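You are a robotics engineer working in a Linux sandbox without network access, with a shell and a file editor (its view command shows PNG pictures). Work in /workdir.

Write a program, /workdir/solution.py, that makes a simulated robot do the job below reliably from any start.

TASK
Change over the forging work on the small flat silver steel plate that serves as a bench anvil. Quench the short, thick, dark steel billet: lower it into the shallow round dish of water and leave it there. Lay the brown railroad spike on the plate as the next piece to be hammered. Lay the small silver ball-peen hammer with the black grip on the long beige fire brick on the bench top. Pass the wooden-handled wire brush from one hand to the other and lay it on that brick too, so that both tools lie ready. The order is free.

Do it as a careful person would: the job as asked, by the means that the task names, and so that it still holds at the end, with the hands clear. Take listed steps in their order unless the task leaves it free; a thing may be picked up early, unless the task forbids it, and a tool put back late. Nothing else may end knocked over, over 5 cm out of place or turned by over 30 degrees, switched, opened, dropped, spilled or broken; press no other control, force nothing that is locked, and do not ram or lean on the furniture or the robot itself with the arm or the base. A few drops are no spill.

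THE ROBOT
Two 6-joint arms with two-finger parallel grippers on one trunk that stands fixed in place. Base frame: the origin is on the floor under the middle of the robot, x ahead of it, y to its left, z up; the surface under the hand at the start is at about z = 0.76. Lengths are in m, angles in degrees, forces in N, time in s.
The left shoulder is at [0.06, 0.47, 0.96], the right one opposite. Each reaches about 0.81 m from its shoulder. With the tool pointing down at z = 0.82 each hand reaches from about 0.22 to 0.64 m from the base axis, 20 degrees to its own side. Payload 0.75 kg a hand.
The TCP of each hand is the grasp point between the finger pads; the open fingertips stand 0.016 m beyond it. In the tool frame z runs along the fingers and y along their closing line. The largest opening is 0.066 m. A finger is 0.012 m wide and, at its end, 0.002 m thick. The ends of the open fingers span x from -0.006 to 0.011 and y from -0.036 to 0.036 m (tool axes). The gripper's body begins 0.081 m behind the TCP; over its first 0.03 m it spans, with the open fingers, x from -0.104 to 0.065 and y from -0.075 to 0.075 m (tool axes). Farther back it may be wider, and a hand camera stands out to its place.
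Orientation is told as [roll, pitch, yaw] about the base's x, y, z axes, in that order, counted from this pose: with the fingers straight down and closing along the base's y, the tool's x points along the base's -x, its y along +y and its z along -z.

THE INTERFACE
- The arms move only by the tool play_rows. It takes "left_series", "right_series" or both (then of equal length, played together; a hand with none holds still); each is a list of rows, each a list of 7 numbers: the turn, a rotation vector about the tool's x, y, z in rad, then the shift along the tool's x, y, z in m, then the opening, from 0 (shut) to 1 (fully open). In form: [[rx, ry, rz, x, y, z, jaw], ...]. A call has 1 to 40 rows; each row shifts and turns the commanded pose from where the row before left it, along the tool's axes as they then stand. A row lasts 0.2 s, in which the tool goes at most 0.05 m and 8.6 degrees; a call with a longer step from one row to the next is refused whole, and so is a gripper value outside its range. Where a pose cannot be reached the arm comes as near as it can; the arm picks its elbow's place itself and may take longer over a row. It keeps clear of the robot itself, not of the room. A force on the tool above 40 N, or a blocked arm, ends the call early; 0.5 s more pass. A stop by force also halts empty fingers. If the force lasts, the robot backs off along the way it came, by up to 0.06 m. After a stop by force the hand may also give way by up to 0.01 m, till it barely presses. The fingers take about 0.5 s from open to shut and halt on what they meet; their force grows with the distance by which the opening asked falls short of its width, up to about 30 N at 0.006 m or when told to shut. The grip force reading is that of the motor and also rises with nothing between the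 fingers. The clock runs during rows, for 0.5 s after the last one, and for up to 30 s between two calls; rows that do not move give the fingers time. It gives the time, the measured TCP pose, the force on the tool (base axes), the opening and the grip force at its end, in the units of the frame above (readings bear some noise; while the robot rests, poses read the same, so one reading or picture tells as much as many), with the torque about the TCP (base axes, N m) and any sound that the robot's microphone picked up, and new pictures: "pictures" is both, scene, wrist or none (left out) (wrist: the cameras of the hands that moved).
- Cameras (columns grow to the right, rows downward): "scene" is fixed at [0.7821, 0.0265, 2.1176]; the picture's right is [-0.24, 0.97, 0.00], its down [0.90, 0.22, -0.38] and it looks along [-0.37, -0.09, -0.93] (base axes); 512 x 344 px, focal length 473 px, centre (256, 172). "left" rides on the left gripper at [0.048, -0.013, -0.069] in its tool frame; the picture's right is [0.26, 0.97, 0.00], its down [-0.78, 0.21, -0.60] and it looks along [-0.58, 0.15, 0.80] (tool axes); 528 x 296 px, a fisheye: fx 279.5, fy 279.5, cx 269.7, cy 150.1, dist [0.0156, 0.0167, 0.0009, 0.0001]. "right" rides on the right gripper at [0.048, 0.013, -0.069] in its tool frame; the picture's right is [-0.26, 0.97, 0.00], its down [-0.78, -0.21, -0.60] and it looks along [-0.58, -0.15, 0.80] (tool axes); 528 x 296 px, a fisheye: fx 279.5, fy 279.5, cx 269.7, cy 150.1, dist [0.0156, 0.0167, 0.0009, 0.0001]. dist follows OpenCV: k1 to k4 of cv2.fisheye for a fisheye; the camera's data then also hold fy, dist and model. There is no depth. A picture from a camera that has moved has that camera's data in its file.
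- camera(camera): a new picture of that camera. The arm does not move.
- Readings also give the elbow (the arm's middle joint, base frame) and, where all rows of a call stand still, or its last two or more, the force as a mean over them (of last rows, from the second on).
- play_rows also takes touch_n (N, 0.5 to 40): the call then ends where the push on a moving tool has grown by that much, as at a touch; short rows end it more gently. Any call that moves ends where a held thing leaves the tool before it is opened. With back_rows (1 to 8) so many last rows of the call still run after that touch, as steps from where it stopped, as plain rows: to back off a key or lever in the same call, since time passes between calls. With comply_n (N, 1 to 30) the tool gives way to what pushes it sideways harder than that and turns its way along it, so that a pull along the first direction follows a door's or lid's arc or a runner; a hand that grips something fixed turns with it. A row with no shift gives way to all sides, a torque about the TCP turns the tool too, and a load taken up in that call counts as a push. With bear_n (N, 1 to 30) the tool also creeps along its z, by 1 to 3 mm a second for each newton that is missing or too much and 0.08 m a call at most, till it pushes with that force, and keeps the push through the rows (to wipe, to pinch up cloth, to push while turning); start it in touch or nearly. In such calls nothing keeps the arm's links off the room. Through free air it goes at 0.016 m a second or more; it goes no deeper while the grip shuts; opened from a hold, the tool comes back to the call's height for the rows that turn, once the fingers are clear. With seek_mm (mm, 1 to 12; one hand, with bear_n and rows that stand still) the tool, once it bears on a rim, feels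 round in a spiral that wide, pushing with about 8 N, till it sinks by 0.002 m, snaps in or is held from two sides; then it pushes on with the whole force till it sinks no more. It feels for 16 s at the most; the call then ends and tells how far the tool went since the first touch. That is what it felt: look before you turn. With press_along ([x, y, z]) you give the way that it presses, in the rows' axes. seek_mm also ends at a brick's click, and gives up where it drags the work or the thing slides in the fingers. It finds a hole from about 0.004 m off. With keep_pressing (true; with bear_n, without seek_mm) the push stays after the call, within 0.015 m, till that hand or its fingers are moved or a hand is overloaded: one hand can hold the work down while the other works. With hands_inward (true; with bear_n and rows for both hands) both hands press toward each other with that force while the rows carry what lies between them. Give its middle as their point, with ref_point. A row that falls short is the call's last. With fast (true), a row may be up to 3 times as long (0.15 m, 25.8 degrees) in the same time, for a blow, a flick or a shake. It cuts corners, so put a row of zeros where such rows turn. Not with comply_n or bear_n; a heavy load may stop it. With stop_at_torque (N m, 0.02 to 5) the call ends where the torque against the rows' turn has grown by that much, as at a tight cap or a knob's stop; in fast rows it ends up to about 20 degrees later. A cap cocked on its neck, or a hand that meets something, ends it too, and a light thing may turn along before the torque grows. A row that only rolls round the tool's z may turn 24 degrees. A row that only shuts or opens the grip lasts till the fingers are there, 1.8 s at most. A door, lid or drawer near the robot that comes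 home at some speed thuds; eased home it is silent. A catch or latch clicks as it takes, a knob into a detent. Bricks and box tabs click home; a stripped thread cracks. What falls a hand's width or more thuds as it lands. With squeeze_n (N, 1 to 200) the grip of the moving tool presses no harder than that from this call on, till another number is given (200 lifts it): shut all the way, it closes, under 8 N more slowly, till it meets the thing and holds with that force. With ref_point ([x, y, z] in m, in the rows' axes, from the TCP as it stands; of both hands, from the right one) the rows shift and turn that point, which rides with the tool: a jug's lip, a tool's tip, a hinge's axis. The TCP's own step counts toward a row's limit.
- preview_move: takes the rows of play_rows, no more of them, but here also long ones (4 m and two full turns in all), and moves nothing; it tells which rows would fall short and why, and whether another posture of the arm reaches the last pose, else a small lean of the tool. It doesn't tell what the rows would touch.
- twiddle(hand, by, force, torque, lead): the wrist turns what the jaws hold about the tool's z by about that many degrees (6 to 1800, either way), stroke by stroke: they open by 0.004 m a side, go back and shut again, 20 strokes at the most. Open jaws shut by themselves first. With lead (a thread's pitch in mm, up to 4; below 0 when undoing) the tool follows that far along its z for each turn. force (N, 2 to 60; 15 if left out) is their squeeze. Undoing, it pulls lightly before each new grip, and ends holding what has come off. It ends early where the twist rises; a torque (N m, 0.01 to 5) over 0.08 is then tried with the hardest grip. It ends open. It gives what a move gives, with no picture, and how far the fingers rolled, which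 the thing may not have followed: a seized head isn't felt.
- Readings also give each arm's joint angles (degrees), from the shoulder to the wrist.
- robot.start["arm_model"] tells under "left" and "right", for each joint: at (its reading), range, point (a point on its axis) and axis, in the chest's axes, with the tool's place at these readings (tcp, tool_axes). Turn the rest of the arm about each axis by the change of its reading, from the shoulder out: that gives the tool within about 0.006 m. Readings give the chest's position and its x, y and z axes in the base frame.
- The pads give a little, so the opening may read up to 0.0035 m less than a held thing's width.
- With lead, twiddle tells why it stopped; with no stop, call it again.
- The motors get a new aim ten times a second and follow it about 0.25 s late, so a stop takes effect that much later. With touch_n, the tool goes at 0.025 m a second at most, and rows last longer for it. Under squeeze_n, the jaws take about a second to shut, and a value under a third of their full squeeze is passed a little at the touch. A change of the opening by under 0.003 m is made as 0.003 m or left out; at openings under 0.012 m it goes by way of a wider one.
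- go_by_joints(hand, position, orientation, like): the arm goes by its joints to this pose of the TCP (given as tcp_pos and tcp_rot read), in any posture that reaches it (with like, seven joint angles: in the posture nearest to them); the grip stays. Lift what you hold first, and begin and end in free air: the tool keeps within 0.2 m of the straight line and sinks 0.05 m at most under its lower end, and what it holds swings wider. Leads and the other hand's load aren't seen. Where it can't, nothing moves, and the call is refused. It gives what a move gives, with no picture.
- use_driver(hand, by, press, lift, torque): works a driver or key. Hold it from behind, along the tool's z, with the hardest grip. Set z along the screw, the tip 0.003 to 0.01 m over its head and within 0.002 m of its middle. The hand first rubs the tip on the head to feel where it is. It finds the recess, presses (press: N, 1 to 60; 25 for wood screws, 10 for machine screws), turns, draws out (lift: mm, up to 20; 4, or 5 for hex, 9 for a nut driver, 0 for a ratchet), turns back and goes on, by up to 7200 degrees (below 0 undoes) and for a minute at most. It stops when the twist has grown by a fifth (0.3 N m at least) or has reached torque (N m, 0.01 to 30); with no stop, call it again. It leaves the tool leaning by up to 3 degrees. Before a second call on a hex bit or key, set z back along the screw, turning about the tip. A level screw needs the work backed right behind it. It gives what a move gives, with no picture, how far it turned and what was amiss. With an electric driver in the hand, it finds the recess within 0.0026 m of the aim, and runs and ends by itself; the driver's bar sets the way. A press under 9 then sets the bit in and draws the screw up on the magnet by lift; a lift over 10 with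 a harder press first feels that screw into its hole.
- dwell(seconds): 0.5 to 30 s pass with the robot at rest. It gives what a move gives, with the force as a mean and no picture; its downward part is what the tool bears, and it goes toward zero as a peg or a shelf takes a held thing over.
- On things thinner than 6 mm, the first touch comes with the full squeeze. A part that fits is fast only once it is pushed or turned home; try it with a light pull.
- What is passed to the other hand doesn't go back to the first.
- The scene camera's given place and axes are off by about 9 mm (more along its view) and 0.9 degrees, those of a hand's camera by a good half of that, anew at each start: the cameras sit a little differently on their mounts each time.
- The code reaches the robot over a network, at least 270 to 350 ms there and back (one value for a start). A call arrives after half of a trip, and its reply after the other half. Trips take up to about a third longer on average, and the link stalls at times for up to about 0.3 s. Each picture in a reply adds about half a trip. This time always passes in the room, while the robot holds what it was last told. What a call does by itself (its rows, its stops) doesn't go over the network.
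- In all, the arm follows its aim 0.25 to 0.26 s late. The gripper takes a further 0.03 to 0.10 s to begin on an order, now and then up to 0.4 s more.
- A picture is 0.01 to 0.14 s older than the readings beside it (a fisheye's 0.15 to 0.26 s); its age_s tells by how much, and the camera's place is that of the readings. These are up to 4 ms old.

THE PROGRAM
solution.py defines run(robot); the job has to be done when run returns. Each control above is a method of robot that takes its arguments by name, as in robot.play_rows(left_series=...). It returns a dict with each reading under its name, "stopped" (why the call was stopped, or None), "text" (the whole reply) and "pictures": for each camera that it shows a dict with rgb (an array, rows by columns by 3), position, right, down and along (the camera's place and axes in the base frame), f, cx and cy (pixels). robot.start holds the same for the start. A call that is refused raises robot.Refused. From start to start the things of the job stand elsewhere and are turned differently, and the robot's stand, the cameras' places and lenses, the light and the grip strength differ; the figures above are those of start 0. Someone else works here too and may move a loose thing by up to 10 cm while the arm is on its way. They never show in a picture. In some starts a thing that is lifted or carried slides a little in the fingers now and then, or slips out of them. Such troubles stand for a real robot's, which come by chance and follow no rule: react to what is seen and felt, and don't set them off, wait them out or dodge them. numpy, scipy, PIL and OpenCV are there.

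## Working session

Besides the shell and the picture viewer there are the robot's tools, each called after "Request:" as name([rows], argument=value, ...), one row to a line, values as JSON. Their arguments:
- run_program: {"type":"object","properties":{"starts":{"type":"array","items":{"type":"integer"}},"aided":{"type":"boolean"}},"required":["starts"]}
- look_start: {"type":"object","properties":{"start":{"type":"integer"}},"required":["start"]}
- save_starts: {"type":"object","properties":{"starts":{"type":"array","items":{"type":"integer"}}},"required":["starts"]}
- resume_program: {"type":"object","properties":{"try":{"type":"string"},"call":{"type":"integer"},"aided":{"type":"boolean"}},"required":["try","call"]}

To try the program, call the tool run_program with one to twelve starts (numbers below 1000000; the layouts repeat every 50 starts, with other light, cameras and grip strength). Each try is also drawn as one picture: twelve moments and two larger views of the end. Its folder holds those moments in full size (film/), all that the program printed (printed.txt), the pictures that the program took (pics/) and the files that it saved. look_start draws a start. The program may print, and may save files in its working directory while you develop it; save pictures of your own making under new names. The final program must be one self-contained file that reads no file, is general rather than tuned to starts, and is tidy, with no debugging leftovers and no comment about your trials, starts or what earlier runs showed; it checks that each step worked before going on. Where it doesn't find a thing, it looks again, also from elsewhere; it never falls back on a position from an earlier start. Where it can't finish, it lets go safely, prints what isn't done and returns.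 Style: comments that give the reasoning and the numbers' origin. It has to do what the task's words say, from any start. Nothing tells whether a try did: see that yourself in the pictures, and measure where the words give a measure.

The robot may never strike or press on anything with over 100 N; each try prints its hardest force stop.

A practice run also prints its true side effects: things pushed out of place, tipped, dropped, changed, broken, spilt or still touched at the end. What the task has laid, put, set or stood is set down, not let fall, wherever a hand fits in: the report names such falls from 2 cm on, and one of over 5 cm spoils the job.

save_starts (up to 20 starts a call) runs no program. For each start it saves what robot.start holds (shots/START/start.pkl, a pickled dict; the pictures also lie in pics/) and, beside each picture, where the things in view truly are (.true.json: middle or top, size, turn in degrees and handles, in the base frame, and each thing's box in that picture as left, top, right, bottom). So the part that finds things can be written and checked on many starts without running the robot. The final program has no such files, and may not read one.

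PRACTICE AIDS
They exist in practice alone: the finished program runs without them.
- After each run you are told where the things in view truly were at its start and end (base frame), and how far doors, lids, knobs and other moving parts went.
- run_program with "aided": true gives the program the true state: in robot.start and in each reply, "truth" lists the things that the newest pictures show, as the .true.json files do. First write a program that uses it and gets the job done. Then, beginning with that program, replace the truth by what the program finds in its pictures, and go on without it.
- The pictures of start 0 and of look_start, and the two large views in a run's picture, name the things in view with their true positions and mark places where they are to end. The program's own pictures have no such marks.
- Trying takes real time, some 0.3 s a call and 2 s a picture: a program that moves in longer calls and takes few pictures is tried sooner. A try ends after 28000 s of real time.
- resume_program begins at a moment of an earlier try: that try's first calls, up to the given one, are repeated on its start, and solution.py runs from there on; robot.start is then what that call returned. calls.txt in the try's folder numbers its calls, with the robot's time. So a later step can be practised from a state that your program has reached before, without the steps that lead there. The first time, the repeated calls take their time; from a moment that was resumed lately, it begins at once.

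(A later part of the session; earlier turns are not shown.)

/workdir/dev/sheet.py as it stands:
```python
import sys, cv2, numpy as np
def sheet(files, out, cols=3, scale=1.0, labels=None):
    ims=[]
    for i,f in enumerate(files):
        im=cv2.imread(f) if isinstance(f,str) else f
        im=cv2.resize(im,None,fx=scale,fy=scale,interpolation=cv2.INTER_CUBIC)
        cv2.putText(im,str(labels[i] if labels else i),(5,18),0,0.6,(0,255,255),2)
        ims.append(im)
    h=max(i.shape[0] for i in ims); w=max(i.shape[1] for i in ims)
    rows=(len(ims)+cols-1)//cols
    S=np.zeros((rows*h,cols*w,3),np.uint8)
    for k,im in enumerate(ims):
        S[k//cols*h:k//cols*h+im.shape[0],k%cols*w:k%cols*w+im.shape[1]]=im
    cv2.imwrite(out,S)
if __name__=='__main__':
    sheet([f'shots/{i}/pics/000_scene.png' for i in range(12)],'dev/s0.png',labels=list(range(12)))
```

Request:
run_program(starts=[645,603,1010,1021,1032,1048,1057,1064,1076,1089], aided=false)

```text
start 645: the program ran to its end; ended at 312 s after 155 calls; force stops 0; side effects: none; picture: runs/039_start645/film.png
truly, at the start (base frame, m): steel billet middle [0.42, -0.03, 0.779], turned -90.0 degrees; flux dish middle [0.396, 0.16, 0.781], turned 167.0 degrees; railroad spike middle [0.332, -0.024, 0.768], turned 94.0 degrees; steel plate middle [0.42, -0.03, 0.764], turned -90.0 degrees; ball-peen hammer middle [0.31, -0.344, 0.77], turned -90.0 degrees; large fire brick middle [0.52, -0.278, 0.792], turned 149.0 degrees; wire brush middle [0.251, 0.045, 0.78], turned 90.0 degrees; right bench drawer middle [0.378, -0.37, 0.644], slid to 0.0 (shut 0.0, open 0.33); pipe wrench middle [0.728, 0.115, 0.773], turned -90.0 degrees
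truly, at the end (base frame, m): steel billet middle [0.401, 0.155, 0.775], turned -75.0 degrees; flux dish middle [0.4, 0.156, 0.781], turned 168.0 degrees; railroad spike middle [0.416, -0.032, 0.776], turned 90.0 degrees; steel plate middle [0.42, -0.03, 0.764], turned -90.0 degrees; ball-peen hammer middle [0.528, -0.323, 0.833], turned -32.0 degrees; large fire brick middle [0.52, -0.278, 0.792], turned 149.0 degrees; wire brush middle [0.522, -0.24, 0.844], turned -30.0 degrees
truly, parts that move: right bench drawer slides from 0 (shut) to 330 (open) mm: 0 at the start, 0 to 0 on the way, 0 at the end; wrench jaw slides from -12 (shut) to 30 (open) mm: -0 at the start, -0 to -0 on the way, -0 at the end; wrench nut turns from -1080 (shut) to 2700 (open) degrees: -0 at the start, -0 to -0 on the way, -0 at the end; box jaw tongs rein turns from -7 (shut) to 28 (open) degrees: -0.1 at the start, -0.1 to -0.1 on the way, -0.1 at the end; left bench drawer slides from 0 (shut) to 330 (open) mm: 0 at the start, 0 to 0 on the way, 0 at the end

start 603: the program ran to its end; ended at 311 s after 145 calls; force stops 0; side effects: none; picture: runs/039_start603/film.png
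truly, at the start (base frame, m): steel billet middle [0.42, 0.07, 0.779], turned -90.0 degrees; flux dish middle [0.485, 0.315, 0.781], turned -179.0 degrees; railroad spike middle [0.321, 0.059, 0.768], turned 91.0 degrees; steel plate middle [0.42, 0.07, 0.764], turned -90.0 degrees; ball-peen hammer middle [0.31, -0.244, 0.77], turned -90.0 degrees; large fire brick middle [0.52, -0.283, 0.792], turned -66.0 degrees; wire brush middle [0.27, 0.2, 0.78], turned -90.0 degrees; pipe wrench middle [0.728, 0.215, 0.773], turned -90.0 degrees; wrench nut middle [0.753, 0.085, 0.777], turned to -0.0 degrees (shut -1080.0, open 2700.0)
truly, at the end (base frame, m): flux dish middle [0.487, 0.314, 0.781], turned -179.0 degrees; railroad spike middle [0.417, 0.059, 0.776], turned 90.0 degrees; steel plate middle [0.42, 0.07, 0.764], turned -90.0 degrees; ball-peen hammer middle [0.505, -0.325, 0.833], turned -67.0 degrees; large fire brick middle [0.52, -0.283, 0.792], turned -66.0 degrees; wire brush middle [0.542, -0.25, 0.844], turned -65.0 degrees
truly, parts that move: wrench nut turns from -1080 (shut) to 2700 (open) degrees: -0 at the start, -0 to -0 on the way, -0 at the end; right bench drawer slides from 0 (shut) to 330 (open) mm: 0 at the start, 0 to 0 on the way, 0 at the end; wrench jaw slides from -12 (shut) to 30 (open) mm: -0 at the start, -0 to -0 on the way, -0 at the end; left bench drawer slides from 0 (shut) to 330 (open) mm: 0 at the start, 0 to 0 on the way, 0 at the end; grinding wheel turns from 0 (shut) to 360 (open) degrees: 0 at the start, 0 to 0 on the way, 0 at the end; grinder switch turns from -22 (shut) to 22 (open) degrees: -22 at the start, -22 to -22 on the way, -22 at the end; box jaw tongs rein turns from -7 (shut) to 28 (open) degrees: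 -0.1 at the start, -0.1 to -0.1 on the way, -0.1 at the end
Trouble: the brush has slipped out of the left hand.

start 1010: the program ran to its end; ended at 290 s after 141 calls; force stops 0; side effects: none; picture: runs/039_start1010/film.png
truly, at the start (base frame, m): steel billet middle [0.42, 0.02, 0.779], turned -90.0 degrees; flux dish middle [0.57, 0.174, 0.781], turned -172.0 degrees; railroad spike middle [0.337, -0.001, 0.768], turned -90.0 degrees; steel plate middle [0.42, 0.02, 0.764], turned -90.0 degrees; ball-peen hammer middle [0.31, -0.294, 0.77], turned -90.0 degrees; large fire brick middle [0.508, -0.28, 0.792], turned 126.0 degrees; wire brush middle [0.26, 0.064, 0.78], turned -92.0 degrees; right bench drawer middle [0.378, -0.32, 0.644], slid to 0.0 (shut 0.0, open 0.33)
truly, at the end (base frame, m): flux dish middle [0.572, 0.172, 0.781], turned -172.0 degrees; railroad spike middle [0.429, 0.02, 0.776], turned -90.0 degrees; steel plate middle [0.42, 0.02, 0.764], turned -90.0 degrees; ball-peen hammer middle [0.499, -0.325, 0.833], turned -55.0 degrees; large fire brick middle [0.508, -0.28, 0.792], turned 126.0 degrees; wire brush middle [0.521, -0.242, 0.844], turned -54.0 degrees
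truly, parts that move: right bench drawer slides from 0 (shut) to 330 (open) mm: 0 at the start, 0 to 0 on the way, 0 at the end; wrench jaw slides from -12 (shut) to 30 (open) mm: -0 at the start, -0 to -0 on the way, -0 at the end; wrench nut turns from -1080 (shut) to 2700 (open) degrees: -0 at the start, -0 to -0 on the way, -0 at the end; box jaw tongs rein turns from -7 (shut) to 28 (open) degrees: -0.1 at the start, -0.1 to -0.1 on the way, -0.1 at the end; left bench drawer slides from 0 (shut) to 330 (open) mm: 0 at the start, 0 to 0 on the way, 0 at the end

start 1021: the program ran to its end; ended at 280 s after 134 calls; force stops 0; side effects: none; picture: runs/039_start1021/film.png
truly, at the start (base frame, m): steel billet middle [0.42, 0.02, 0.779], turned -90.0 degrees; flux dish middle [0.39, 0.285, 0.781], turned 78.0 degrees; railroad spike middle [0.33, -0.04, 0.768], turned -91.0 degrees; steel plate middle [0.42, 0.02, 0.764], turned -90.0 degrees; ball-peen hammer middle [0.31, -0.294, 0.77], turned -90.0 degrees; large fire brick middle [0.543, -0.232, 0.792], turned -71.0 degrees; wire brush middle [0.27, 0.15, 0.78], turned -90.0 degrees
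truly, at the end (base frame, m): flux dish middle [0.394, 0.278, 0.781], turned 78.0 degrees; railroad spike middle [0.431, 0.022, 0.776], turned -89.0 degrees; steel plate middle [0.42, 0.02, 0.764], turned -90.0 degrees; ball-peen hammer middle [0.523, -0.268, 0.833], turned -72.0 degrees; large fire brick middle [0.543, -0.232, 0.792], turned -71.0 degrees; wire brush middle [0.573, -0.196, 0.844], turned -78.0 degrees
truly, parts that move: right bench drawer slides from 0 (shut) to 330 (open) mm: 0 at the start, 0 to 0 on the way, 0 at the end; wrench jaw slides from -12 (shut) to 30 (open) mm: -0 at the start, -0 to -0 on the way, -0 at the end; wrench nut turns from -1080 (shut) to 2700 (open) degrees: -0 at the start, -0 to -0 on the way, -0 at the end; box jaw tongs rein turns from -7 (shut) to 28 (open) degrees: -0.1 at the start, -0.1 to -0.1 on the way, -0.1 at the end; left bench drawer slides from 0 (shut) to 330 (open) mm: 0 at the start, 0 to 0 on the way, 0 at the end

start 1032: the program ran to its end; ended at 280 s after 127 calls; force stops 0; side effects: none; picture: runs/039_start1032/film.png
truly, at the start (base frame, m): steel billet middle [0.42, 0.07, 0.779], turned -90.0 degrees; flux dish middle [0.478, 0.374, 0.781], turned -7.0 degrees; railroad spike middle [0.285, 0.029, 0.768], turned 66.0 degrees; steel plate middle [0.42, 0.07, 0.764], turned -90.0 degrees; ball-peen hammer middle [0.31, -0.244, 0.77], turned -90.0 degrees; large fire brick middle [0.511, -0.283, 0.792], turned 103.0 degrees; wire brush middle [0.284, 0.288, 0.78], turned -116.0 degrees; steel lid middle [0.305, 0.725, 1.113], turned -90.0 degrees; oil quench can middle [0.305, 0.725, 0.93], turned -80.0 degrees; forge door middle [0.721, 0.691, 0.943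], turned to 0.0 degrees (shut 0.0, open 100.0); igniter button middle [0.565, 0.765, 0.878], slid to -0.0 (shut 0.0, open 0.008); right bench drawer middle [0.378, -0.27, 0.644], slid to 0.0 (shut 0.0, open 0.33); left bench drawer middle [0.378, 0.51, 0.644], slid to 0.0 (shut 0.0, open 0.33)
truly, at the end (base frame, m): flux dish middle [0.481, 0.373, 0.781], turned -7.0 degrees; railroad spike middle [0.417, 0.061, 0.776], turned 90.0 degrees; steel plate middle [0.42, 0.07, 0.764], turned -90.0 degrees; ball-peen hammer middle [0.488, -0.319, 0.833], turned -78.0 degrees; large fire brick middle [0.511, -0.283, 0.792], turned 103.0 degrees; wire brush middle [0.54, -0.256, 0.844], turned -77.0 degrees
truly, parts that move: forge door turns from 0 (shut) to 100 (open) degrees: 0 at the start, 0 to 0 on the way, 0 at the end; igniter button slides from 0 (shut) to 8 (open) mm: -0 at the start, -0 to -0 on the way, -0 at the end; right bench drawer slides from 0 (shut) to 330 (open) mm: 0 at the start, 0 to 0 on the way, 0 at the end; left bench drawer slides from 0 (shut) to 330 (open) mm: 0 at the start, 0 to 0 on the way, 0 at the end; wrench jaw slides from -12 (shut) to 30 (open) mm: -0 at the start, -0 to -0 on the way, -0 at the end; wrench nut turns from -1080 (shut) to 2700 (open) degrees: -0 at the start, -0 to -0 on the way, -0 at the end; grinder switch turns from -22 (shut) to 22 (open) degrees: -22 at the start, -22 to -22 on the way, -22 at the end; box jaw tongs rein turns from -7 (shut) to 28 (open) degrees: -0.1 at the start, -0.1 to -0.1 on the way, -0.1 at the end

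start 1048: the program ran to its end; ended at 308 s after 151 calls; force stops 0; side effects: none; picture: runs/039_start1048/film.png
truly, at the start (base frame, m): steel billet middle [0.42, -0.08, 0.779], turned -90.0 degrees; flux dish middle [0.437, 0.146, 0.781], turned 63.0 degrees; railroad spike middle [0.337, -0.101, 0.768], turned -90.0 degrees; steel plate middle [0.42, -0.08, 0.764], turned -90.0 degrees; ball-peen hammer middle [0.31, -0.394, 0.77], turned -90.0 degrees; large fire brick middle [0.574, -0.287, 0.792], turned 106.0 degrees; wire brush middle [0.274, -0.034, 0.78], turned 95.0 degrees; pipe wrench middle [0.728, 0.065, 0.773], turned -90.0 degrees
truly, at the end (base frame, m): steel billet middle [0.439, 0.143, 0.775], turned -74.0 degrees; flux dish middle [0.439, 0.144, 0.781], turned 63.0 degrees; railroad spike middle [0.432, -0.069, 0.776], turned -90.0 degrees; steel plate middle [0.42, -0.08, 0.764], turned -90.0 degrees; ball-peen hammer middle [0.553, -0.323, 0.833], turned -75.0 degrees; large fire brick middle [0.574, -0.287, 0.792], turned 106.0 degrees; wire brush middle [0.611, -0.294, 0.844], turned 98.0 degrees; steel lid middle [0.305, 0.575, 1.113], turned -90.0 degrees; oil quench can middle [0.305, 0.575, 0.93], turned -80.0 degrees
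truly, parts that move: right bench drawer slides from 0 (shut) to 330 (open) mm: 0 at the start, 0 to 0 on the way, 0 at the end; wrench jaw slides from -12 (shut) to 30 (open) mm: -0 at the start, -0 to -0 on the way, -0 at the end; wrench nut turns from -1080 (shut) to 2700 (open) degrees: -0 at the start, -0 to -0 on the way, -0 at the end; box jaw tongs rein turns from -7 (shut) to 28 (open) degrees: -0.1 at the start, -0.1 to -0.1 on the way, -0.1 at the end; left bench drawer slides from 0 (shut) to 330 (open) mm: 0 at the start, 0 to 0 on the way, 0 at the end

start 1057: the program ran to its end; ended at 262 s after 126 calls; force stops 0; side effects: none; picture: runs/039_start1057/film.png
truly, at the start (base frame, m): steel billet middle [0.42, 0.02, 0.779], turned -90.0 degrees; flux dish middle [0.552, 0.187, 0.781], turned 119.0 degrees; railroad spike middle [0.313, -0.005, 0.768], turned -64.0 degrees; steel plate middle [0.42, 0.02, 0.764], turned -90.0 degrees; ball-peen hammer middle [0.31, -0.294, 0.77], turned -90.0 degrees; large fire brick middle [0.49, -0.297, 0.792], turned -112.0 degrees; wire brush middle [0.33, 0.258, 0.78], turned -83.0 degrees
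truly, at the end (base frame, m): steel billet middle [0.554, 0.187, 0.775], turned -74.0 degrees; flux dish middle [0.552, 0.187, 0.781], turned 120.0 degrees; railroad spike middle [0.43, 0.03, 0.776], turned -90.0 degrees; steel plate middle [0.42, 0.02, 0.764], turned -90.0 degrees; ball-peen hammer middle [0.454, -0.31, 0.833], turned -112.0 degrees; large fire brick middle [0.49, -0.297, 0.792], turned -112.0 degrees; wire brush middle [0.531, -0.285, 0.844], turned -111.0 degrees
truly, parts that move: right bench drawer slides from 0 (shut) to 330 (open) mm: 0 at the start, 0 to 0 on the way, 0 at the end; wrench jaw slides from -12 (shut) to 30 (open) mm: -0 at the start, -0 to -0 on the way, -0 at the end; wrench nut turns from -1080 (shut) to 2700 (open) degrees: -0 at the start, -0 to -0 on the way, -0 at the end; left bench drawer slides from 0 (shut) to 330 (open) mm: 0 at the start, 0 to 0 on the way, 0 at the end; grinding wheel turns from 0 (shut) to 360 (open) degrees: 0 at the start, 0 to 0 on the way, 0 at the end; box jaw tongs rein turns from -7 (shut) to 28 (open) degrees: -0.1 at the start, -0.1 to -0.1 on the way, -0.1 at the end

start 1064: the program ran to its end; ended at 312 s after 149 calls; force stops 0; side effects: none; picture: runs/039_start1064/film.png
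truly, at the start (base frame, m): steel billet middle [0.42, 0.02, 0.779], turned -90.0 degrees; flux dish middle [0.542, 0.074, 0.781], turned -88.0 degrees; railroad spike middle [0.337, -0.001, 0.768], turned -90.0 degrees; steel plate middle [0.42, 0.02, 0.764], turned -90.0 degrees; ball-peen hammer middle [0.31, -0.294, 0.77], turned -90.0 degrees; large fire brick middle [0.553, -0.191, 0.792], turned -87.0 degrees; wire brush middle [0.361, 0.241, 0.78], turned 57.0 degrees
truly, at the end (base frame, m): flux dish middle [0.544, 0.072, 0.781], turned -88.0 degrees; railroad spike middle [0.432, 0.018, 0.776], turned -91.0 degrees; steel plate middle [0.421, 0.02, 0.764], turned -90.0 degrees; ball-peen hammer middle [0.522, -0.22, 0.833], turned -88.0 degrees; large fire brick middle [0.553, -0.191, 0.792], turned -87.0 degrees; wire brush middle [0.585, -0.205, 0.844], turned 85.0 degrees
truly, parts that move: right bench drawer slides from 0 (shut) to 330 (open) mm: 0 at the start, 0 to 0 on the way, 0 at the end; wrench jaw slides from -12 (shut) to 30 (open) mm: -0 at the start, -0 to -0 on the way, -0 at the end; wrench nut turns from -1080 (shut) to 2700 (open) degrees: -0 at the start, -0 to -0 on the way, -0 at the end; box jaw tongs rein turns from -7 (shut) to 28 (open) degrees: -0.1 at the start, -0.1 to -0.1 on the way, -0.1 at the end; left bench drawer slides from 0 (shut) to 330 (open) mm: 0 at the start, 0 to 0 on the way, 0 at the end; igniter button slides from 0 (shut) to 8 (open) mm: -0 at the start, -0 to -0 on the way, -0 at the end

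start 1076: the program ran to its end; ended at 322 s after 160 calls; force stops 0; side effects: none; picture: runs/039_start1076/film.png
truly, at the start (base frame, m): steel billet middle [0.42, -0.03, 0.779], turned -90.0 degrees; flux dish middle [0.456, 0.129, 0.781], turned 158.0 degrees; railroad spike middle [0.3, -0.13, 0.768], turned 9.0 degrees; steel plate middle [0.42, -0.03, 0.764], turned -90.0 degrees; ball-peen hammer middle [0.31, -0.344, 0.77], turned -90.0 degrees; large fire brick middle [0.446, -0.362, 0.792], turned -89.0 degrees; wire brush middle [0.305, 0.164, 0.78], turned -80.0 degrees; right bench drawer middle [0.378, -0.37, 0.644], slid to 0.0 (shut 0.0, open 0.33)
truly, at the end (base frame, m): steel billet middle [0.459, 0.125, 0.775], turned -75.0 degrees; flux dish middle [0.459, 0.126, 0.781], turned 158.0 degrees; railroad spike middle [0.417, -0.032, 0.776], turned 90.0 degrees; steel plate middle [0.42, -0.03, 0.764], turned -90.0 degrees; ball-peen hammer middle [0.421, -0.393, 0.833], turned -89.0 degrees; large fire brick middle [0.446, -0.362, 0.792], turned -89.0 degrees; wire brush middle [0.487, -0.342, 0.844], turned -89.0 degrees
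truly, parts that move: right bench drawer slides from 0 (shut) to 330 (open) mm: 0 at the start, 0 to 0 on the way, 0 at the end; wrench jaw slides from -12 (shut) to 30 (open) mm: -0 at the start, -0 to -0 on the way, -0 at the end; wrench nut turns from -1080 (shut) to 2700 (open) degrees: -0 at the start, -0 to -0 on the way, -0 at the end; left bench drawer slides from 0 (shut) to 330 (open) mm: 0 at the start, 0 to 0 on the way, 0 at the end; grinding wheel turns from 0 (shut) to 360 (open) degrees: 0 at the start, 0 to 0 on the way, 0 at the end; box jaw tongs rein turns from -7 (shut) to 28 (open) degrees: -0.1 at the start, -0.1 to -0.1 on the way, -0.1 at the end

start 1089: the program ran to its end; ended at 327 s after 151 calls; force stops 0; side effects: none; picture: runs/039_start1089/film.png
truly, at the start (base frame, m): steel billet middle [0.42, -0.03, 0.779], turned -90.0 degrees; flux dish middle [0.494, 0.227, 0.781], turned -99.0 degrees; railroad spike middle [0.31, -0.105, 0.768], turned -72.0 degrees; steel plate middle [0.42, -0.03, 0.764], turned -90.0 degrees; ball-peen hammer middle [0.31, -0.344, 0.77], turned -90.0 degrees; large fire brick middle [0.517, -0.19, 0.792], turned 178.0 degrees; wire brush middle [0.319, 0.183, 0.78], turned 86.0 degrees; left bench drawer middle [0.378, 0.41, 0.644], slid to 0.0 (shut 0.0, open 0.33); pipe wrench middle [0.728, 0.115, 0.773], turned -90.0 degrees; oil quench can middle [0.305, 0.625, 0.93], turned -80.0 degrees
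truly, at the end (base frame, m): steel billet middle [0.498, 0.225, 0.775], turned -60.0 degrees; flux dish middle [0.497, 0.225, 0.781], turned -99.0 degrees; railroad spike middle [0.429, -0.018, 0.776], turned -91.0 degrees; steel plate middle [0.42, -0.03, 0.764], turned -90.0 degrees; ball-peen hammer middle [0.496, -0.151, 0.833], turned 178.0 degrees; large fire brick middle [0.517, -0.19, 0.792], turned 178.0 degrees; wire brush middle [0.5, -0.217, 0.844], turned 0.0 degrees
truly, parts that move: left bench drawer slides from 0 (shut) to 330 (open) mm: 0 at the start, 0 to 0 on the way, 0 at the end; right bench drawer slides from 0 (shut) to 330 (open) mm: 0 at the start, 0 to 0 on the way, 0 at the end; wrench jaw slides from -12 (shut) to 30 (open) mm: -0 at the start, -0 to -0 on the way, -0 at the end; wrench nut turns from -1080 (shut) to 2700 (open) degrees: -0 at the start, -0 to -0 on the way, -0 at the end; box jaw tongs rein turns from -7 (shut) to 28 (open) degrees: -0.1 at the start, -0.1 to -0.1 on the way, -0.1 at the end; forge door turns from 0 (shut) to 100 (open) degrees: 0 at the start, 0 to 0 on the way, 0 at the end; igniter button slides from 0 (shut) to 8 (open) mm: -0 at the start, -0 to -0 on the way, -0 at the end
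```

```bash
cd /workdir/dev && cp /workdir/solution.py old/solution_v11.py; cat ends.py; for d in ../runs/039_*; do echo "== $d"; cat $d/printed.txt; done; python3 ends.py 039 603 1010 1021 1032 1064
```

```text
import sys,glob,cv2
from sheet import sheet
ims=[];lab=[]
for d in sorted(glob.glob(f'../runs/{sys.argv[1]}_start*')):
    s=d.split('start')[-1]
    if sys.argv[2:] and s not in sys.argv[2:]: continue
    im=cv2.imread(sorted(glob.glob(d+'/film/*.png'))[-1]); h,w=im.shape[:2]
    ims.append(im[int(h*.2):,int(w*.12):int(w*.88)]); lab.append(s)
sheet(ims,'s.png',cols=3 if len(ims)<10 else 4,scale=(500 if len(ims)<10 else 420)/ims[0].shape[1],labels=lab)
== ../runs/039_start1010
== ../runs/039_start1021
== ../runs/039_start1032
== ../runs/039_start1048
== ../runs/039_start1057
== ../runs/039_start1064
== ../runs/039_start1076
== ../runs/039_start1089
== ../runs/039_start603
Trouble: the brush has slipped out of the left hand.
== ../runs/039_start645
```

View /workdir/dev/s.png

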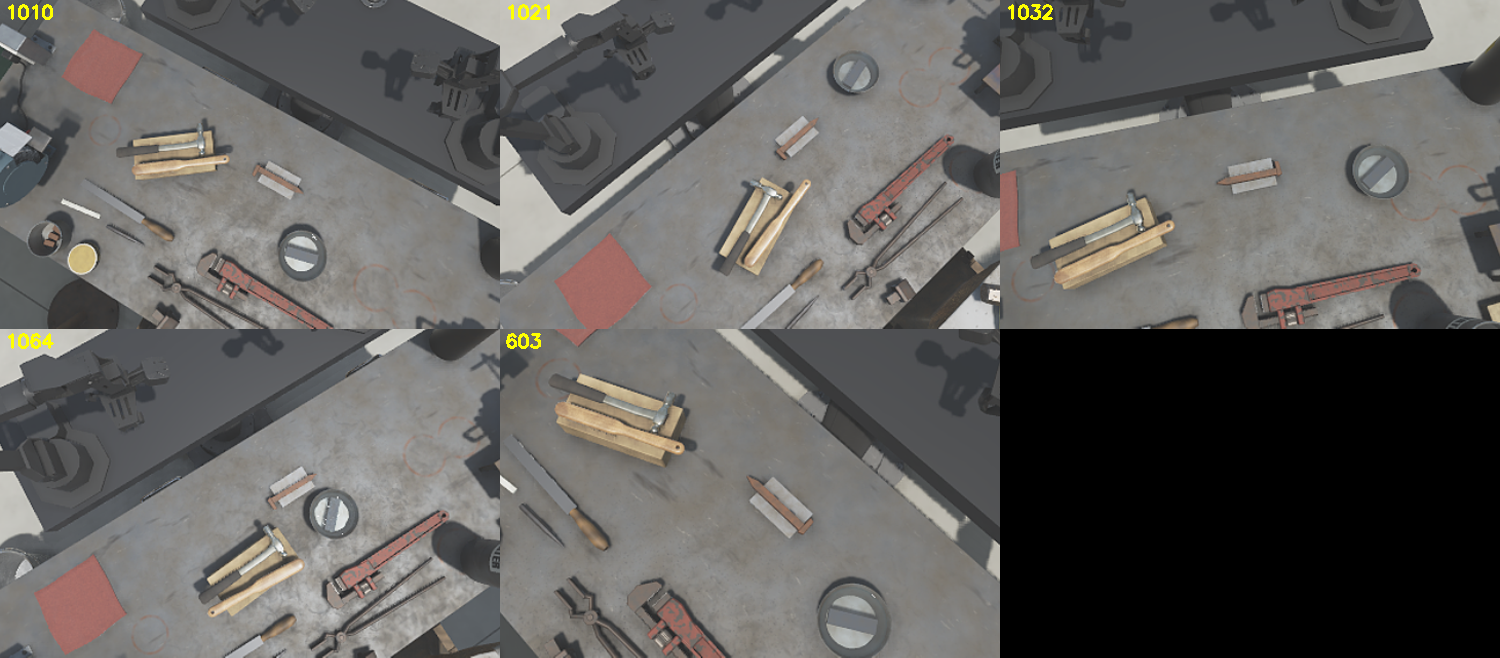

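View /workdir/runs/039_start603/film.png

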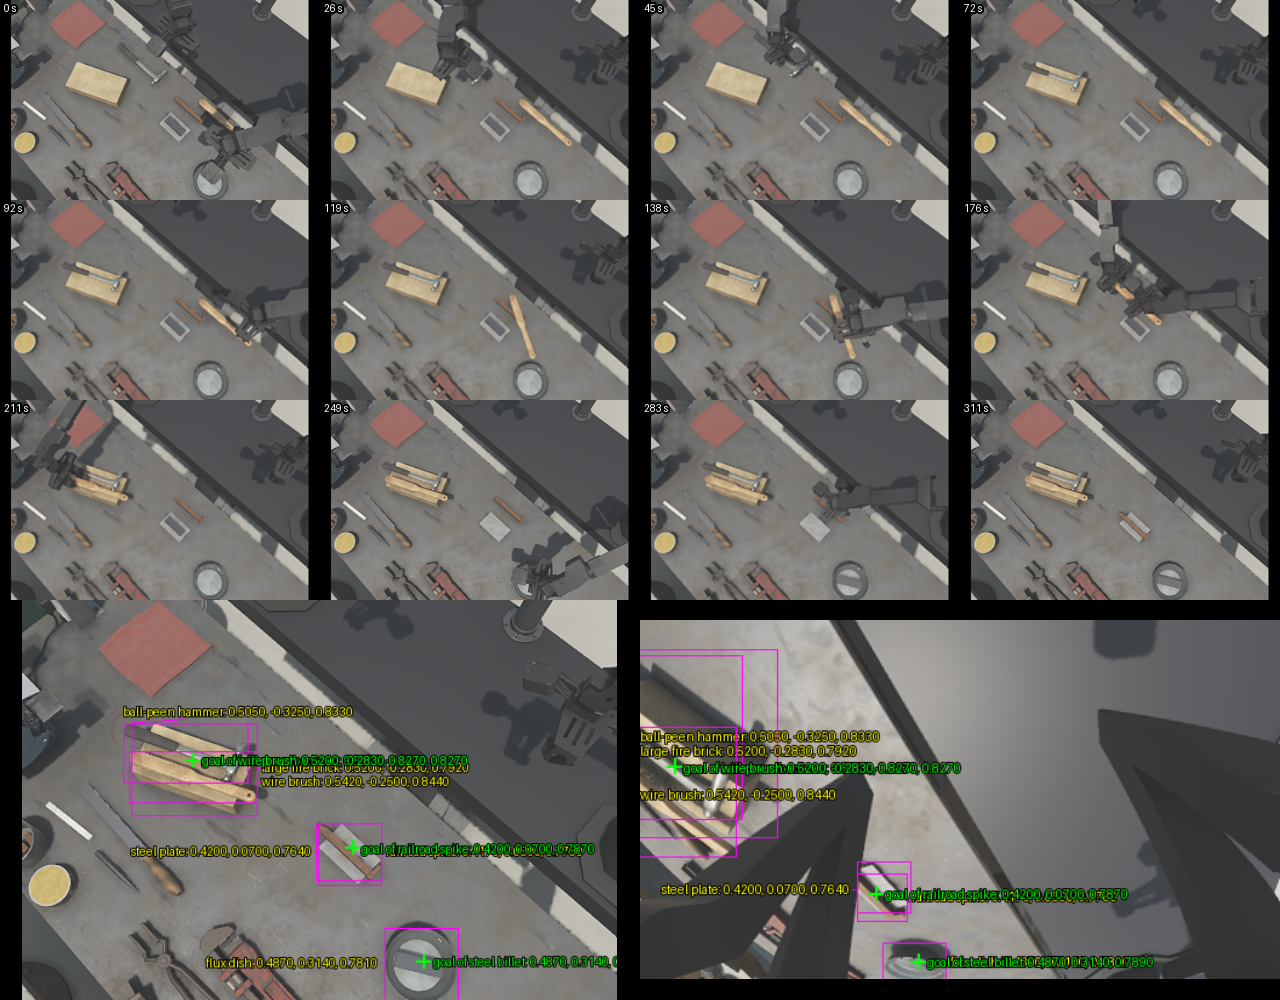

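```bash
sed -n 1,420p /workdir/solution.py
```

```text
"""Change over the forging work: billet into the dish, spike onto the plate, hammer and brush onto the brick.

The job is a loop: look at the bench, do the next open step, and look again, till all four things are
seen in place. A thing that was moved or has slipped is thus simply found and taken anew.

- `sweep` finds a thing's outline in the pictures, and `EdgeFit` sharpens its place.
- `Map` holds those places together with the errors of the arms' readings and of the cameras.
- `Arm` takes the soft arms to true poses, notices a lost load, and feels when a load rests.
- `Cell` keeps track of which things are known, and checks them against new pictures.
- `Planner` chooses grips and places by reach, clearance and the load on the shoulder.
- `Job` takes, passes on and sets down, and checks each step before it goes on.
"""
from collections import namedtuple
from contextlib import suppress
from copy import copy
from itertools import product

import cv2
import numpy as np
from scipy.spatial.transform import Rotation

HANDS = ("left", "right")
BENCH_Z = 0.76      # bench top, from the robot's description
BENCH_X = 0.22      # the nearest that its front edge comes, measured in pictures
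FULL_OPEN = 0.066   # largest opening of the jaws
MM, DEG = 1e-3, np.pi / 180
UP = np.array([0.0, 0.0, 1.0])


class Trouble(Exception):
    """A step didn't work; the job looks at the bench again and goes on from what it finds."""


# ------------------------------------------------------------------ geometry
#
# A pose is (x, y, z, yaw, pitch, roll) in m and rad. A thing's x axis runs from its tail to its
# head, and its origin lies on whatever it rests on. A hand's origin is its TCP, its z axis runs up
# the fingers and its x axis is the way its camera faces; pitch swings the fingers that way.

TOOL = np.array([-1, 1, -1])  # the robot's tool axes are a hand's axes with these signs


def turn(rotvec):
    return Rotation.from_rotvec(rotvec).as_matrix()


def turn_between(a, b):
    """Rotation vector, in base axes, that takes the axes a to the axes b."""
    return Rotation.from_matrix(b @ a.T).as_rotvec()


def wrap(angle, period=2 * np.pi):
    return (angle + period / 2) % period - period / 2


def axes_of(pose):
    return Rotation.from_euler("ZYX", pose[..., 3:] * [1, -1, 1]).as_matrix()


def pose_of(position, axes):
    return np.r_[position, Rotation.from_matrix(axes).as_euler("ZYX") * [1, -1, 1]]


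def pose_at(x=0, y=0, z=0, yaw=0, pitch=0, roll=0):
    return np.array([x, y, z, yaw, pitch, roll], float)


def to_base(pose, points):
    return points @ axes_of(pose).T + pose[:3]


def to_local(pose, points):
    return (points - pose[:3]) @ axes_of(pose)


def compose(pose, local):
    """The pose that is `local` as seen from `pose`."""
    return pose_of(to_base(pose, local[:3]), axes_of(pose) @ axes_of(local))


def relative(pose, other):
    """The pose `other` as seen from `pose`."""
    return pose_of(to_local(pose, other[:3]), axes_of(pose).T @ axes_of(other))


def read_pose(reply, hand):
    """TCP and tool axes as the robot reads them."""
    axes = Rotation.from_euler("xyz", reply[hand + "_tcp_rot"], degrees=True).as_matrix()
    return np.array(reply[hand + "_tcp_pos"]), axes * TOOL


class Chain:
    """Kinematics of one arm, from the model that the robot gives of itself."""

    def __init__(self, start, hand):
        model = start["arm_model"][hand]
        origin = np.array(start["chest position"])
        self.hand = hand
        self.joints = [i for i, (low, high) in enumerate(model["range"]) if high > low]
        self.home = np.radians(model["at"])[self.joints]
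        self.low, self.high = np.radians(model["range"])[self.joints].T
        self.points = np.array(model["point"])[self.joints] + origin
        self.axes = np.array(model["axis"])[self.joints]
        self.axes /= np.linalg.norm(self.axes, axis=1, keepdims=True)
        self.tcp = np.array(model["tcp"]) + origin
        self.tool = Rotation.from_matrix(np.array(model["tool_axes"]).T).as_matrix()
        self.shoulder, elbow, wrist = self.points[[1, 2, 4]]
        self.reach = np.linalg.norm(elbow - self.shoulder) + np.linalg.norm(wrist - elbow)
        self.hand_length = np.linalg.norm(self.tcp - wrist)

    def read(self, reply):
        return np.radians(reply[self.hand + "_joint angles"])[self.joints]

    def forward(self, q):
        """TCP, tool axes, and a point on and the direction of each joint's axis."""
        rot, shift, points, axes = np.eye(3), np.zeros(3), [], []
        for step, point, axis in zip(turn(self.axes * (q - self.home)[:, None]), self.points, self.axes):
            points.append(rot @ point + shift)
            axes.append(rot @ axis)
            shift = shift + rot @ (point - step @ point)
            rot = rot @ step
        return rot @ self.tcp + shift, rot @ self.tool, np.array(points), np.array(axes)

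    def link_balls(self, q):
        """The upper arm and the forearm as balls (x, y, z, radius)."""
        shoulder, elbow, wrist = self.forward(q)[2][[1, 2, 4]]
        points = np.vstack([np.linspace(shoulder, elbow, 10), np.linspace(elbow, wrist, 10)])
        return np.c_[points, np.full(len(points), 0.05)]

    def moment(self, q, load):
        """How hard the arm and a load (kg) weigh on the shoulder; the arm's own masses are estimates."""
        tcp, _, points, _ = self.forward(q)
        radii = np.linalg.norm((np.vstack([points[[2, 4]], tcp]) - self.shoulder)[:, :2], axis=1)
        return 9.81 * radii @ (0.93, 0.87, 0.4 + load)

    def bearing(self, point):
        """Direction of a point from the shoulder."""
        return np.arctan2(point[1] - self.shoulder[1], point[0] - self.shoulder[0])

    def inverse(self, tcp, tool):
        """Joint angles of the usual, elbow-up posture for a pose; None if there are none."""
        wrist = tcp - self.hand_length * tool[:, 2]
        if np.linalg.norm(wrist - self.shoulder) > self.reach:
            return None
        # Waist and wrist roll are turned to about the right place, Newton's method does the rest.
        q = self.home.copy()
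        swing = wrap(self.bearing(wrist) - self.bearing(self.points[4]))
        q[0] += swing * np.sign(self.axes[0, 2])
        q[5] += turn_between(turn(UP * swing) @ self.tool, tool)[2] * np.sign(self.axes[5, 2])
        for _ in range(20):
            at, axes, points, directions = self.forward(q)
            miss = np.r_[tcp - at, turn_between(axes, tool)]
            if np.linalg.norm(miss) < 1e-4:
                return wrap(q)
            slope = np.c_[np.cross(directions, at - points), directions].T
            step = np.linalg.lstsq(slope, miss, rcond=1e-3)[0]
            q = q + step * min(1, 0.5 / np.abs(step).max())
        return None

    def path(self, start, end, step):
        """Hand poses from start to end, about `step` apart.

        The wrist swings round the shoulder, so all of the way is within reach if both ends are,
        and the hand turns the way round that keeps its roll joint off the stops.
        """
        def polar(pose):
            wrist = to_base(pose, UP * self.hand_length)
            bearing = self.bearing(wrist)
            radius = np.linalg.norm((wrist - self.shoulder)[:2])
            return np.array([bearing, radius, wrist[2], wrap(pose[3] - bearing), *pose[4:]])

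        a, b = polar(start), polar(end)
        # A turn of 1 rad moves the far parts of the hand and its load by about 0.25 m.
        length = np.linalg.norm((b - a) * [max(a[1], b[1]), 1, 1, 0.25, 0.25, 0.25])
        poses = np.linspace(a, b, int(length / step) + 2)[1:]
        # Stop short of the stretched-out arm, where the joints would race.
        farthest = np.sqrt((0.975 * self.reach) ** 2 - (poses[:, 2] - self.shoulder[2]) ** 2)
        bearing, radius = poses[:, 0].copy(), np.minimum(poses[:, 1], farthest)
        poses[:, :2] = self.shoulder[:2] + radius[:, None] * np.c_[np.cos(bearing), np.sin(bearing)]
        poses[:, 3] += bearing
        poses[:, :3] -= self.hand_length * axes_of(poses)[:, :, 2]
        return poses


# The hand as balls (x, y, z, radius in mm; one side, the other is its mirror image). A finger's y
# counts from its pad. The body: hand camera, finger rail, the block opposite the camera, wrist.
FINGER_BALLS = np.array([(-8, 1, -13, 2), (2, 1, -13, 2), (-8, 4, 0, 5), (3, 4, 0, 5), (-11, 9, 15, 7),
                         (8, 9, 15, 7), (-18, 14, 35, 10), (18, 14, 35, 10), (0, 12, 55, 20)]) * MM
BODY_BALLS = np.array([(-54, 13, 78, 13), (0, 15, 85, 33), (0, 50, 85, 33), (90, 5, 113, 33), (50, 0, 120, 20),
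                       (0, 0, 140, 45), (0, 0, 190, 45)]) * MM


def hand_balls(pose, opening):
    half = np.vstack([FINGER_BALLS + [0, opening / 2, 0, 0], BODY_BALLS])
    balls = np.vstack([half, half * [1, -1, 1, 1]])
    return np.c_[to_base(pose, balls[:, :3]), balls[:, 3]]


# -------------------------------------------------------------------- things
#
# The things' outlines (mm) and colours were measured in close-ups, their masses reckoned from their
# sizes. Colours are (lightness, red - blue, green - grey) in log units, relative to the bench.

LIGHT, WARM = 0, 1
WOOD, RUST, CLAY = (0.1, 0.23, 0.02), (-0.07, 0.26, -0.035), (0.27, 0.16, 0.03)
STEEL, DARK_STEEL, RUBBER = (0.1, -0.04, 0.01), (-0.14, -0.09, -0.02), (-0.33, 0, 0)
BRIGHT, ENAMEL = (0.28, -0.03, 0), (-0.22, -0.04, 0)
SPECKLED = (np.nan,) * 3  # bristles have no one colour and no sharp edge

# An outline runs counter-clockwise round a level face. It is looked for in the picture's
# `channel`; `sign` is 1 where the face stands out from its surroundings in that channel, and 0
# where that depends on the background and on how the shadows fall.
Outline = namedtuple("Outline", "points normals colour channel sign")


def outline(corners, z, colour, channel, sign, closed=True):
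    """Points every 4 mm along a polygon at the height z, with their outward normals."""
    corners = np.array([(*corner, z) for corner in corners], float)
    points, normals = [], []
    for a, b in zip(corners, np.roll(corners, -1, axis=0) if closed else corners[1:]):
        length = np.linalg.norm(b - a)
        count = max(1, round(length / (4 if length > 40 else 2.5)))  # short edges fix the ends: more weight
        points += [a + (b - a) * (i + 0.5) / count for i in range(count)]
        normals += [np.cross(b - a, UP) / length] * count
    return Outline(np.array(points) * MM, np.array(normals), np.array(colour, np.float32), channel, sign)


def box(length, width):
    return [(-length / 2, -width / 2), (length / 2, -width / 2), (length / 2, width / 2), (-length / 2, width / 2)]


def circle(radius):
    return [(radius * np.cos(a), radius * np.sin(a)) for a in np.arange(72) * 5 * DEG]


def mirrored(corners):
    return [(x, -y) for x, y in corners[::-1]]


def both_sides(half):
    """A polygon that is symmetric about its long axis, from its left half listed head to tail."""
    return mirrored(half) + half


SPIKE = [(-80, 0), (-56, -8), (68.5, -8), (68.5, -11.5), (80.5, -9.5), (79.5, 24.5), (68.5, 25.5), (68.5, 8), (-56, 8)]
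BRUSH = both_sides([(133, 4), (128, 12), (119, 15.5), (10, 15.5), (-17, 10.5), (-121, 12.5), (-131, 10.5), (-136, 4)])
BRUSH_BELLY = [(4, 26), (5, 0), (125, 0), (126, 26)]
BRUSH_FLANK = [(-136, 9), (-131, 4.5), (128, 4.5), (133, 9), (133, 15), (128, 19.5), (-131, 19.5), (-136, 15)]
BRISTLES = [(4, 4), (4, -20), (125, -20), (125, 4)]
BRISTLE_TIPS = [(4, 13), (4, -13), (125, -13), (125, 13)]
HAMMER_STEEL = [(-5, -7.5), (105, -8), (106, -16), (109, -20), (107, -27), (115, -33), (123, -27), (120, -19),
                (125, -11), (125, 10), (120, 27), (123, 32), (123, 59), (106, 59), (106, 32), (109, 27), (105, 10),
                (-5, 8.5)]
HAMMER_GRIP = [(-5, 13.5), (-120, 15.5), (-126, 11), (-126, -9), (-120, -13.5), (-5, -11.5)]


class Shape:
    """One way a thing can lie; lengths are given in mm.

    period: the turn after which it looks the same; top: its height; mass: in kg;
    balance: x of its centre of mass; width: across where it is gripped; tips: how high above its
    foot the fingertips belong; belly: (x, height) along its underside.
    """

    def __init__(self, outlines, period, top, mass=0, balance=0, width=0, tips=0, belly=((0, 0),)):
        self.outlines, self.period, self.mass, self.belly = outlines, period * DEG, mass, np.transpose(belly) * MM
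        self.top, self.balance, self.width, self.tips = np.array([top, balance, width, tips]) * MM
        self.points = np.vstack([o.points for o in outlines])
        self.normals = np.vstack([o.normals for o in outlines])
        self.radius = np.linalg.norm(self.points[:, :2], axis=1).max()

    def fits(self, opening):
        """Whether shut jaws read right for this thing: less where the pads give or it has rolled over."""
        return -8 * MM < opening - self.width < 4 * MM

    def outside(self, pose, points):
        """How far points are, seen from above, outside the thing at a pose; negative inside."""
        local = to_local(pose, points)[:, :2]
        if not self.period:
            return np.linalg.norm(local, axis=1) - self.radius
        offsets = local[:, None] - self.points[:, :2]
        distances = np.linalg.norm(offsets, axis=-1)
        nearest, each = distances.argmin(1), np.arange(len(points))
        return distances[each, nearest] * np.sign((offsets[each, nearest] * self.normals[nearest, :2]).sum(1))

    def surface(self, pose, points):
        """Height of the thing over the bench at points seen from above; its outermost 2 mm don't count."""
        depth = -self.outside(pose, points)
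        top = self.top if self.period else np.interp(depth, (5 * MM, 15 * MM), (self.top, FLOORS["dish"]))
        return np.where(depth > 2 * MM, pose[2] + top - BENCH_Z, 0)

    def centre(self, pose):
        """The point under the centre of mass."""
        return to_base(pose, np.array([self.balance, 0, 0]))

    def footprint(self, pose):
        """Points (as balls of no size) round the thing's underside."""
        points = to_base(pose, self.points[::3] * [1, 1, 0])
        return np.c_[points, np.zeros(len(points))]

    def body(self, pose):
        """Balls that cover the thing with 4 mm to spare."""
        inside = (self.points - 7 * MM * self.normals) * [1, 1, 0]
        points = np.vstack([inside + UP * z for z in (7 * MM, self.top - 7 * MM)])
        return np.c_[to_base(pose, points), np.full(len(points), 11 * MM)]


def spike(corners):
    return Shape([outline(corners, 15, RUST, WARM, 1)], 360, 16, mass=0.31, balance=10, width=16, tips=2.5)


def hammer(steel, grip):
    outlines = [outline(steel, 14.5, STEEL, LIGHT, 0), outline(grip, 14, RUBBER, LIGHT, 0, closed=False)]
    return Shape(outlines, 360, 24, mass=0.35, balance=54, width=21, tips=3.5)


def brush(wood, z, bristles=None, **measures):
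    outlines = [outline(wood, z, WOOD, WARM, 1)] + ([outline(bristles, 25, SPECKLED, WARM, 0)] if bristles else [])
    return Shape(outlines, 360, mass=0.1, balance=37, **measures)


# For each thing its usual way of lying, then those in which it may land after a slip.
SHAPES = {
    "brick": [Shape([outline(box(228.5, 115), 63, CLAY, WARM, 1)], 180, 64)],
    # The dish alone is round and hollow; its outlines are the water's edge and the rim.
    "dish": [Shape([outline(circle(47.6), 11.5, BRIGHT, LIGHT, 1), outline(circle(67.7), 39, ENAMEL, LIGHT, 0)],
                   0, 41)],
    "plate": [Shape([outline(box(110, 70), 8, BRIGHT, LIGHT, 1)], 180, 8)],
    "hammer": [hammer(HAMMER_STEEL, HAMMER_GRIP), hammer(mirrored(HAMMER_STEEL), mirrored(HAMMER_GRIP))],
    # On its bristles, with the wood 26 to 40 mm up; on its back; on either side.
    "brush": [brush(BRUSH, 33, top=40, width=30, tips=18, belly=BRUSH_BELLY),
              brush(BRUSH, 8, BRISTLE_TIPS, top=40, width=30, tips=5),
              brush(BRUSH_FLANK, 25, BRISTLES, top=31, width=40, tips=6),
              brush(mirrored(BRUSH_FLANK), 25, mirrored(BRISTLES), top=31, width=40, tips=6)],
    "spike": [spike(SPIKE), spike(mirrored(SPIKE))],
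    "billet": [Shape([outline(box(90, 28), 22, DARK_STEEL, WARM, 0)], 180, 22, mass=0.435, width=28, tips=3)],
}
GOALS = {"hammer": "brick", "brush": "brick", "billet": "dish", "spike": "plate"}
FLOORS = {"bench": 0, "dish": 4 * MM, "plate": 8 * MM, "brick": 64 * MM}  # where a load comes to lie


# ------------------------------------------------------------------ pictures

def sample(image, pixels):
    """Bilinear values of an image at an array of pixel positions; 0 outside it."""
    flat = pixels.reshape(-1, 2).astype(np.float32)
    padded = np.vstack([flat, np.zeros((-len(flat) % 512, 2), np.float32)]).reshape(-1, 512, 2)
    values = cv2.remap(image, padded, None, cv2.INTER_LINEAR)
    return values.reshape(-1, *image.shape[2:])[:len(flat)].reshape(*pixels.shape[:-1], *image.shape[2:])


def slopes(image, blur):
    """Gradient (d/dcolumn, d/drow), scaled so that a sharp step of height h reads about h."""
    smooth = cv2.GaussianBlur(image, (0, 0), blur)
    scale = 2.5 * np.hypot(blur, 0.8) / 8
    return np.dstack([cv2.Sobel(smooth, -1, 1, 0, scale=scale), cv2.Sobel(smooth, -1, 0, 1, scale=scale)])


def edge_votes(slope, normals, sign):
    """From -1 to 1: how well the gradients agree with an edge that has these outward normals.

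    Steps well over 0.12 (12 % in brightness) all count alike, so that a hard shadow edge
    doesn't outweigh the fainter true edge beside it, while stains count for little.
    """
    across = slope[..., 0] * normals[..., 0] + slope[..., 1] * normals[..., 1]
    along = slope[..., 0] * normals[..., 1] - slope[..., 1] * normals[..., 0]
    power = across ** 2 + along ** 2 + 0.12 ** 2
    return np.where(sign, -across * np.abs(across), across ** 2 - along ** 2) / power


class View:
    """One picture, its lens, and which of its pixels show the bench rather than the robot."""

    def __init__(self, picture):
        self.picture = picture
        self.position = np.array(picture["position"], float)
        self.axes = Rotation.from_matrix(np.array([picture[k] for k in ("right", "down", "along")]).T).as_matrix()
        # Logarithms make the steps at edges independent of exposure and colour cast.
        red, green, blue = np.moveaxis(np.log(picture["rgb"].astype(np.float32) + 12), -1, 0)
        light = (red + green + blue) / 3
        self.channels = [light, light + 1.7 * (red - blue)]
        # Bristles vary in all directions at once, over twice as much as plain edges and shadows do.
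        self.specks = np.sqrt(np.abs(cv2.cornerMinEigenVal(light, 5))) / (0.04 if "dist" in picture else 0.085)
        self.colours = np.dstack([light, red - blue, green - (red + blue) / 2])
        self.clear = np.zeros(light.shape, np.float32)
        self.clear[3:-3, 3:-3] = 1

    def project(self, points, position, axes):
        """Pixels of base-frame points; position and axes may be stacks of camera poses."""
        lens = self.picture
        x, y, z = np.moveaxis((points - position[..., None, :]) @ axes, -1, 0)
        if "dist" in lens:
            radius = np.hypot(x, y) + 1e-9
            angle = np.arctan2(radius, z)
            scale = angle * np.polyval([*lens["dist"][::-1], 1], angle ** 2) / radius
        else:
            scale = 1 / np.maximum(z, 1e-3)
        return np.stack([lens["cx"] + lens["f"] * x * scale, lens["cy"] + lens.get("fy", lens["f"]) * y * scale], -1)

    def project_edges(self, points, tangents, position, axes):
        """Pixels of edge points, and the unit normals there (outward, for faces seen from above)."""
        pixels = self.project(points, position, axes)
        ahead = self.project(points + tangents * MM, position, axes) - pixels
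        ahead /= np.linalg.norm(ahead, axis=-1, keepdims=True) + 1e-9
        return pixels, np.stack([-ahead[..., 1], ahead[..., 0]], -1)

    def hide_polygon(self, pixels):
        polygon = [np.clip(pixels, -4000, 4000).astype(np.int32)]
        cv2.fillPoly(self.clear, polygon, 0)
        cv2.polylines(self.clear, polygon, True, 0, 8)

    def hide_balls(self, balls):
        centres = self.project(balls[:, :3], self.position, self.axes)
        sines = np.minimum(balls[:, 3] / np.linalg.norm(balls[:, :3] - self.position, axis=1), 1)
        for (column, row), radius in zip(centres, self.picture["f"] * np.arcsin(sines)):
            cv2.circle(self.clear, (round(column), round(row)), int(radius) + 1, 0, -1)

    def without(self, points):
        """A copy in which the edges through these points don't count."""
        view = copy(self)
```

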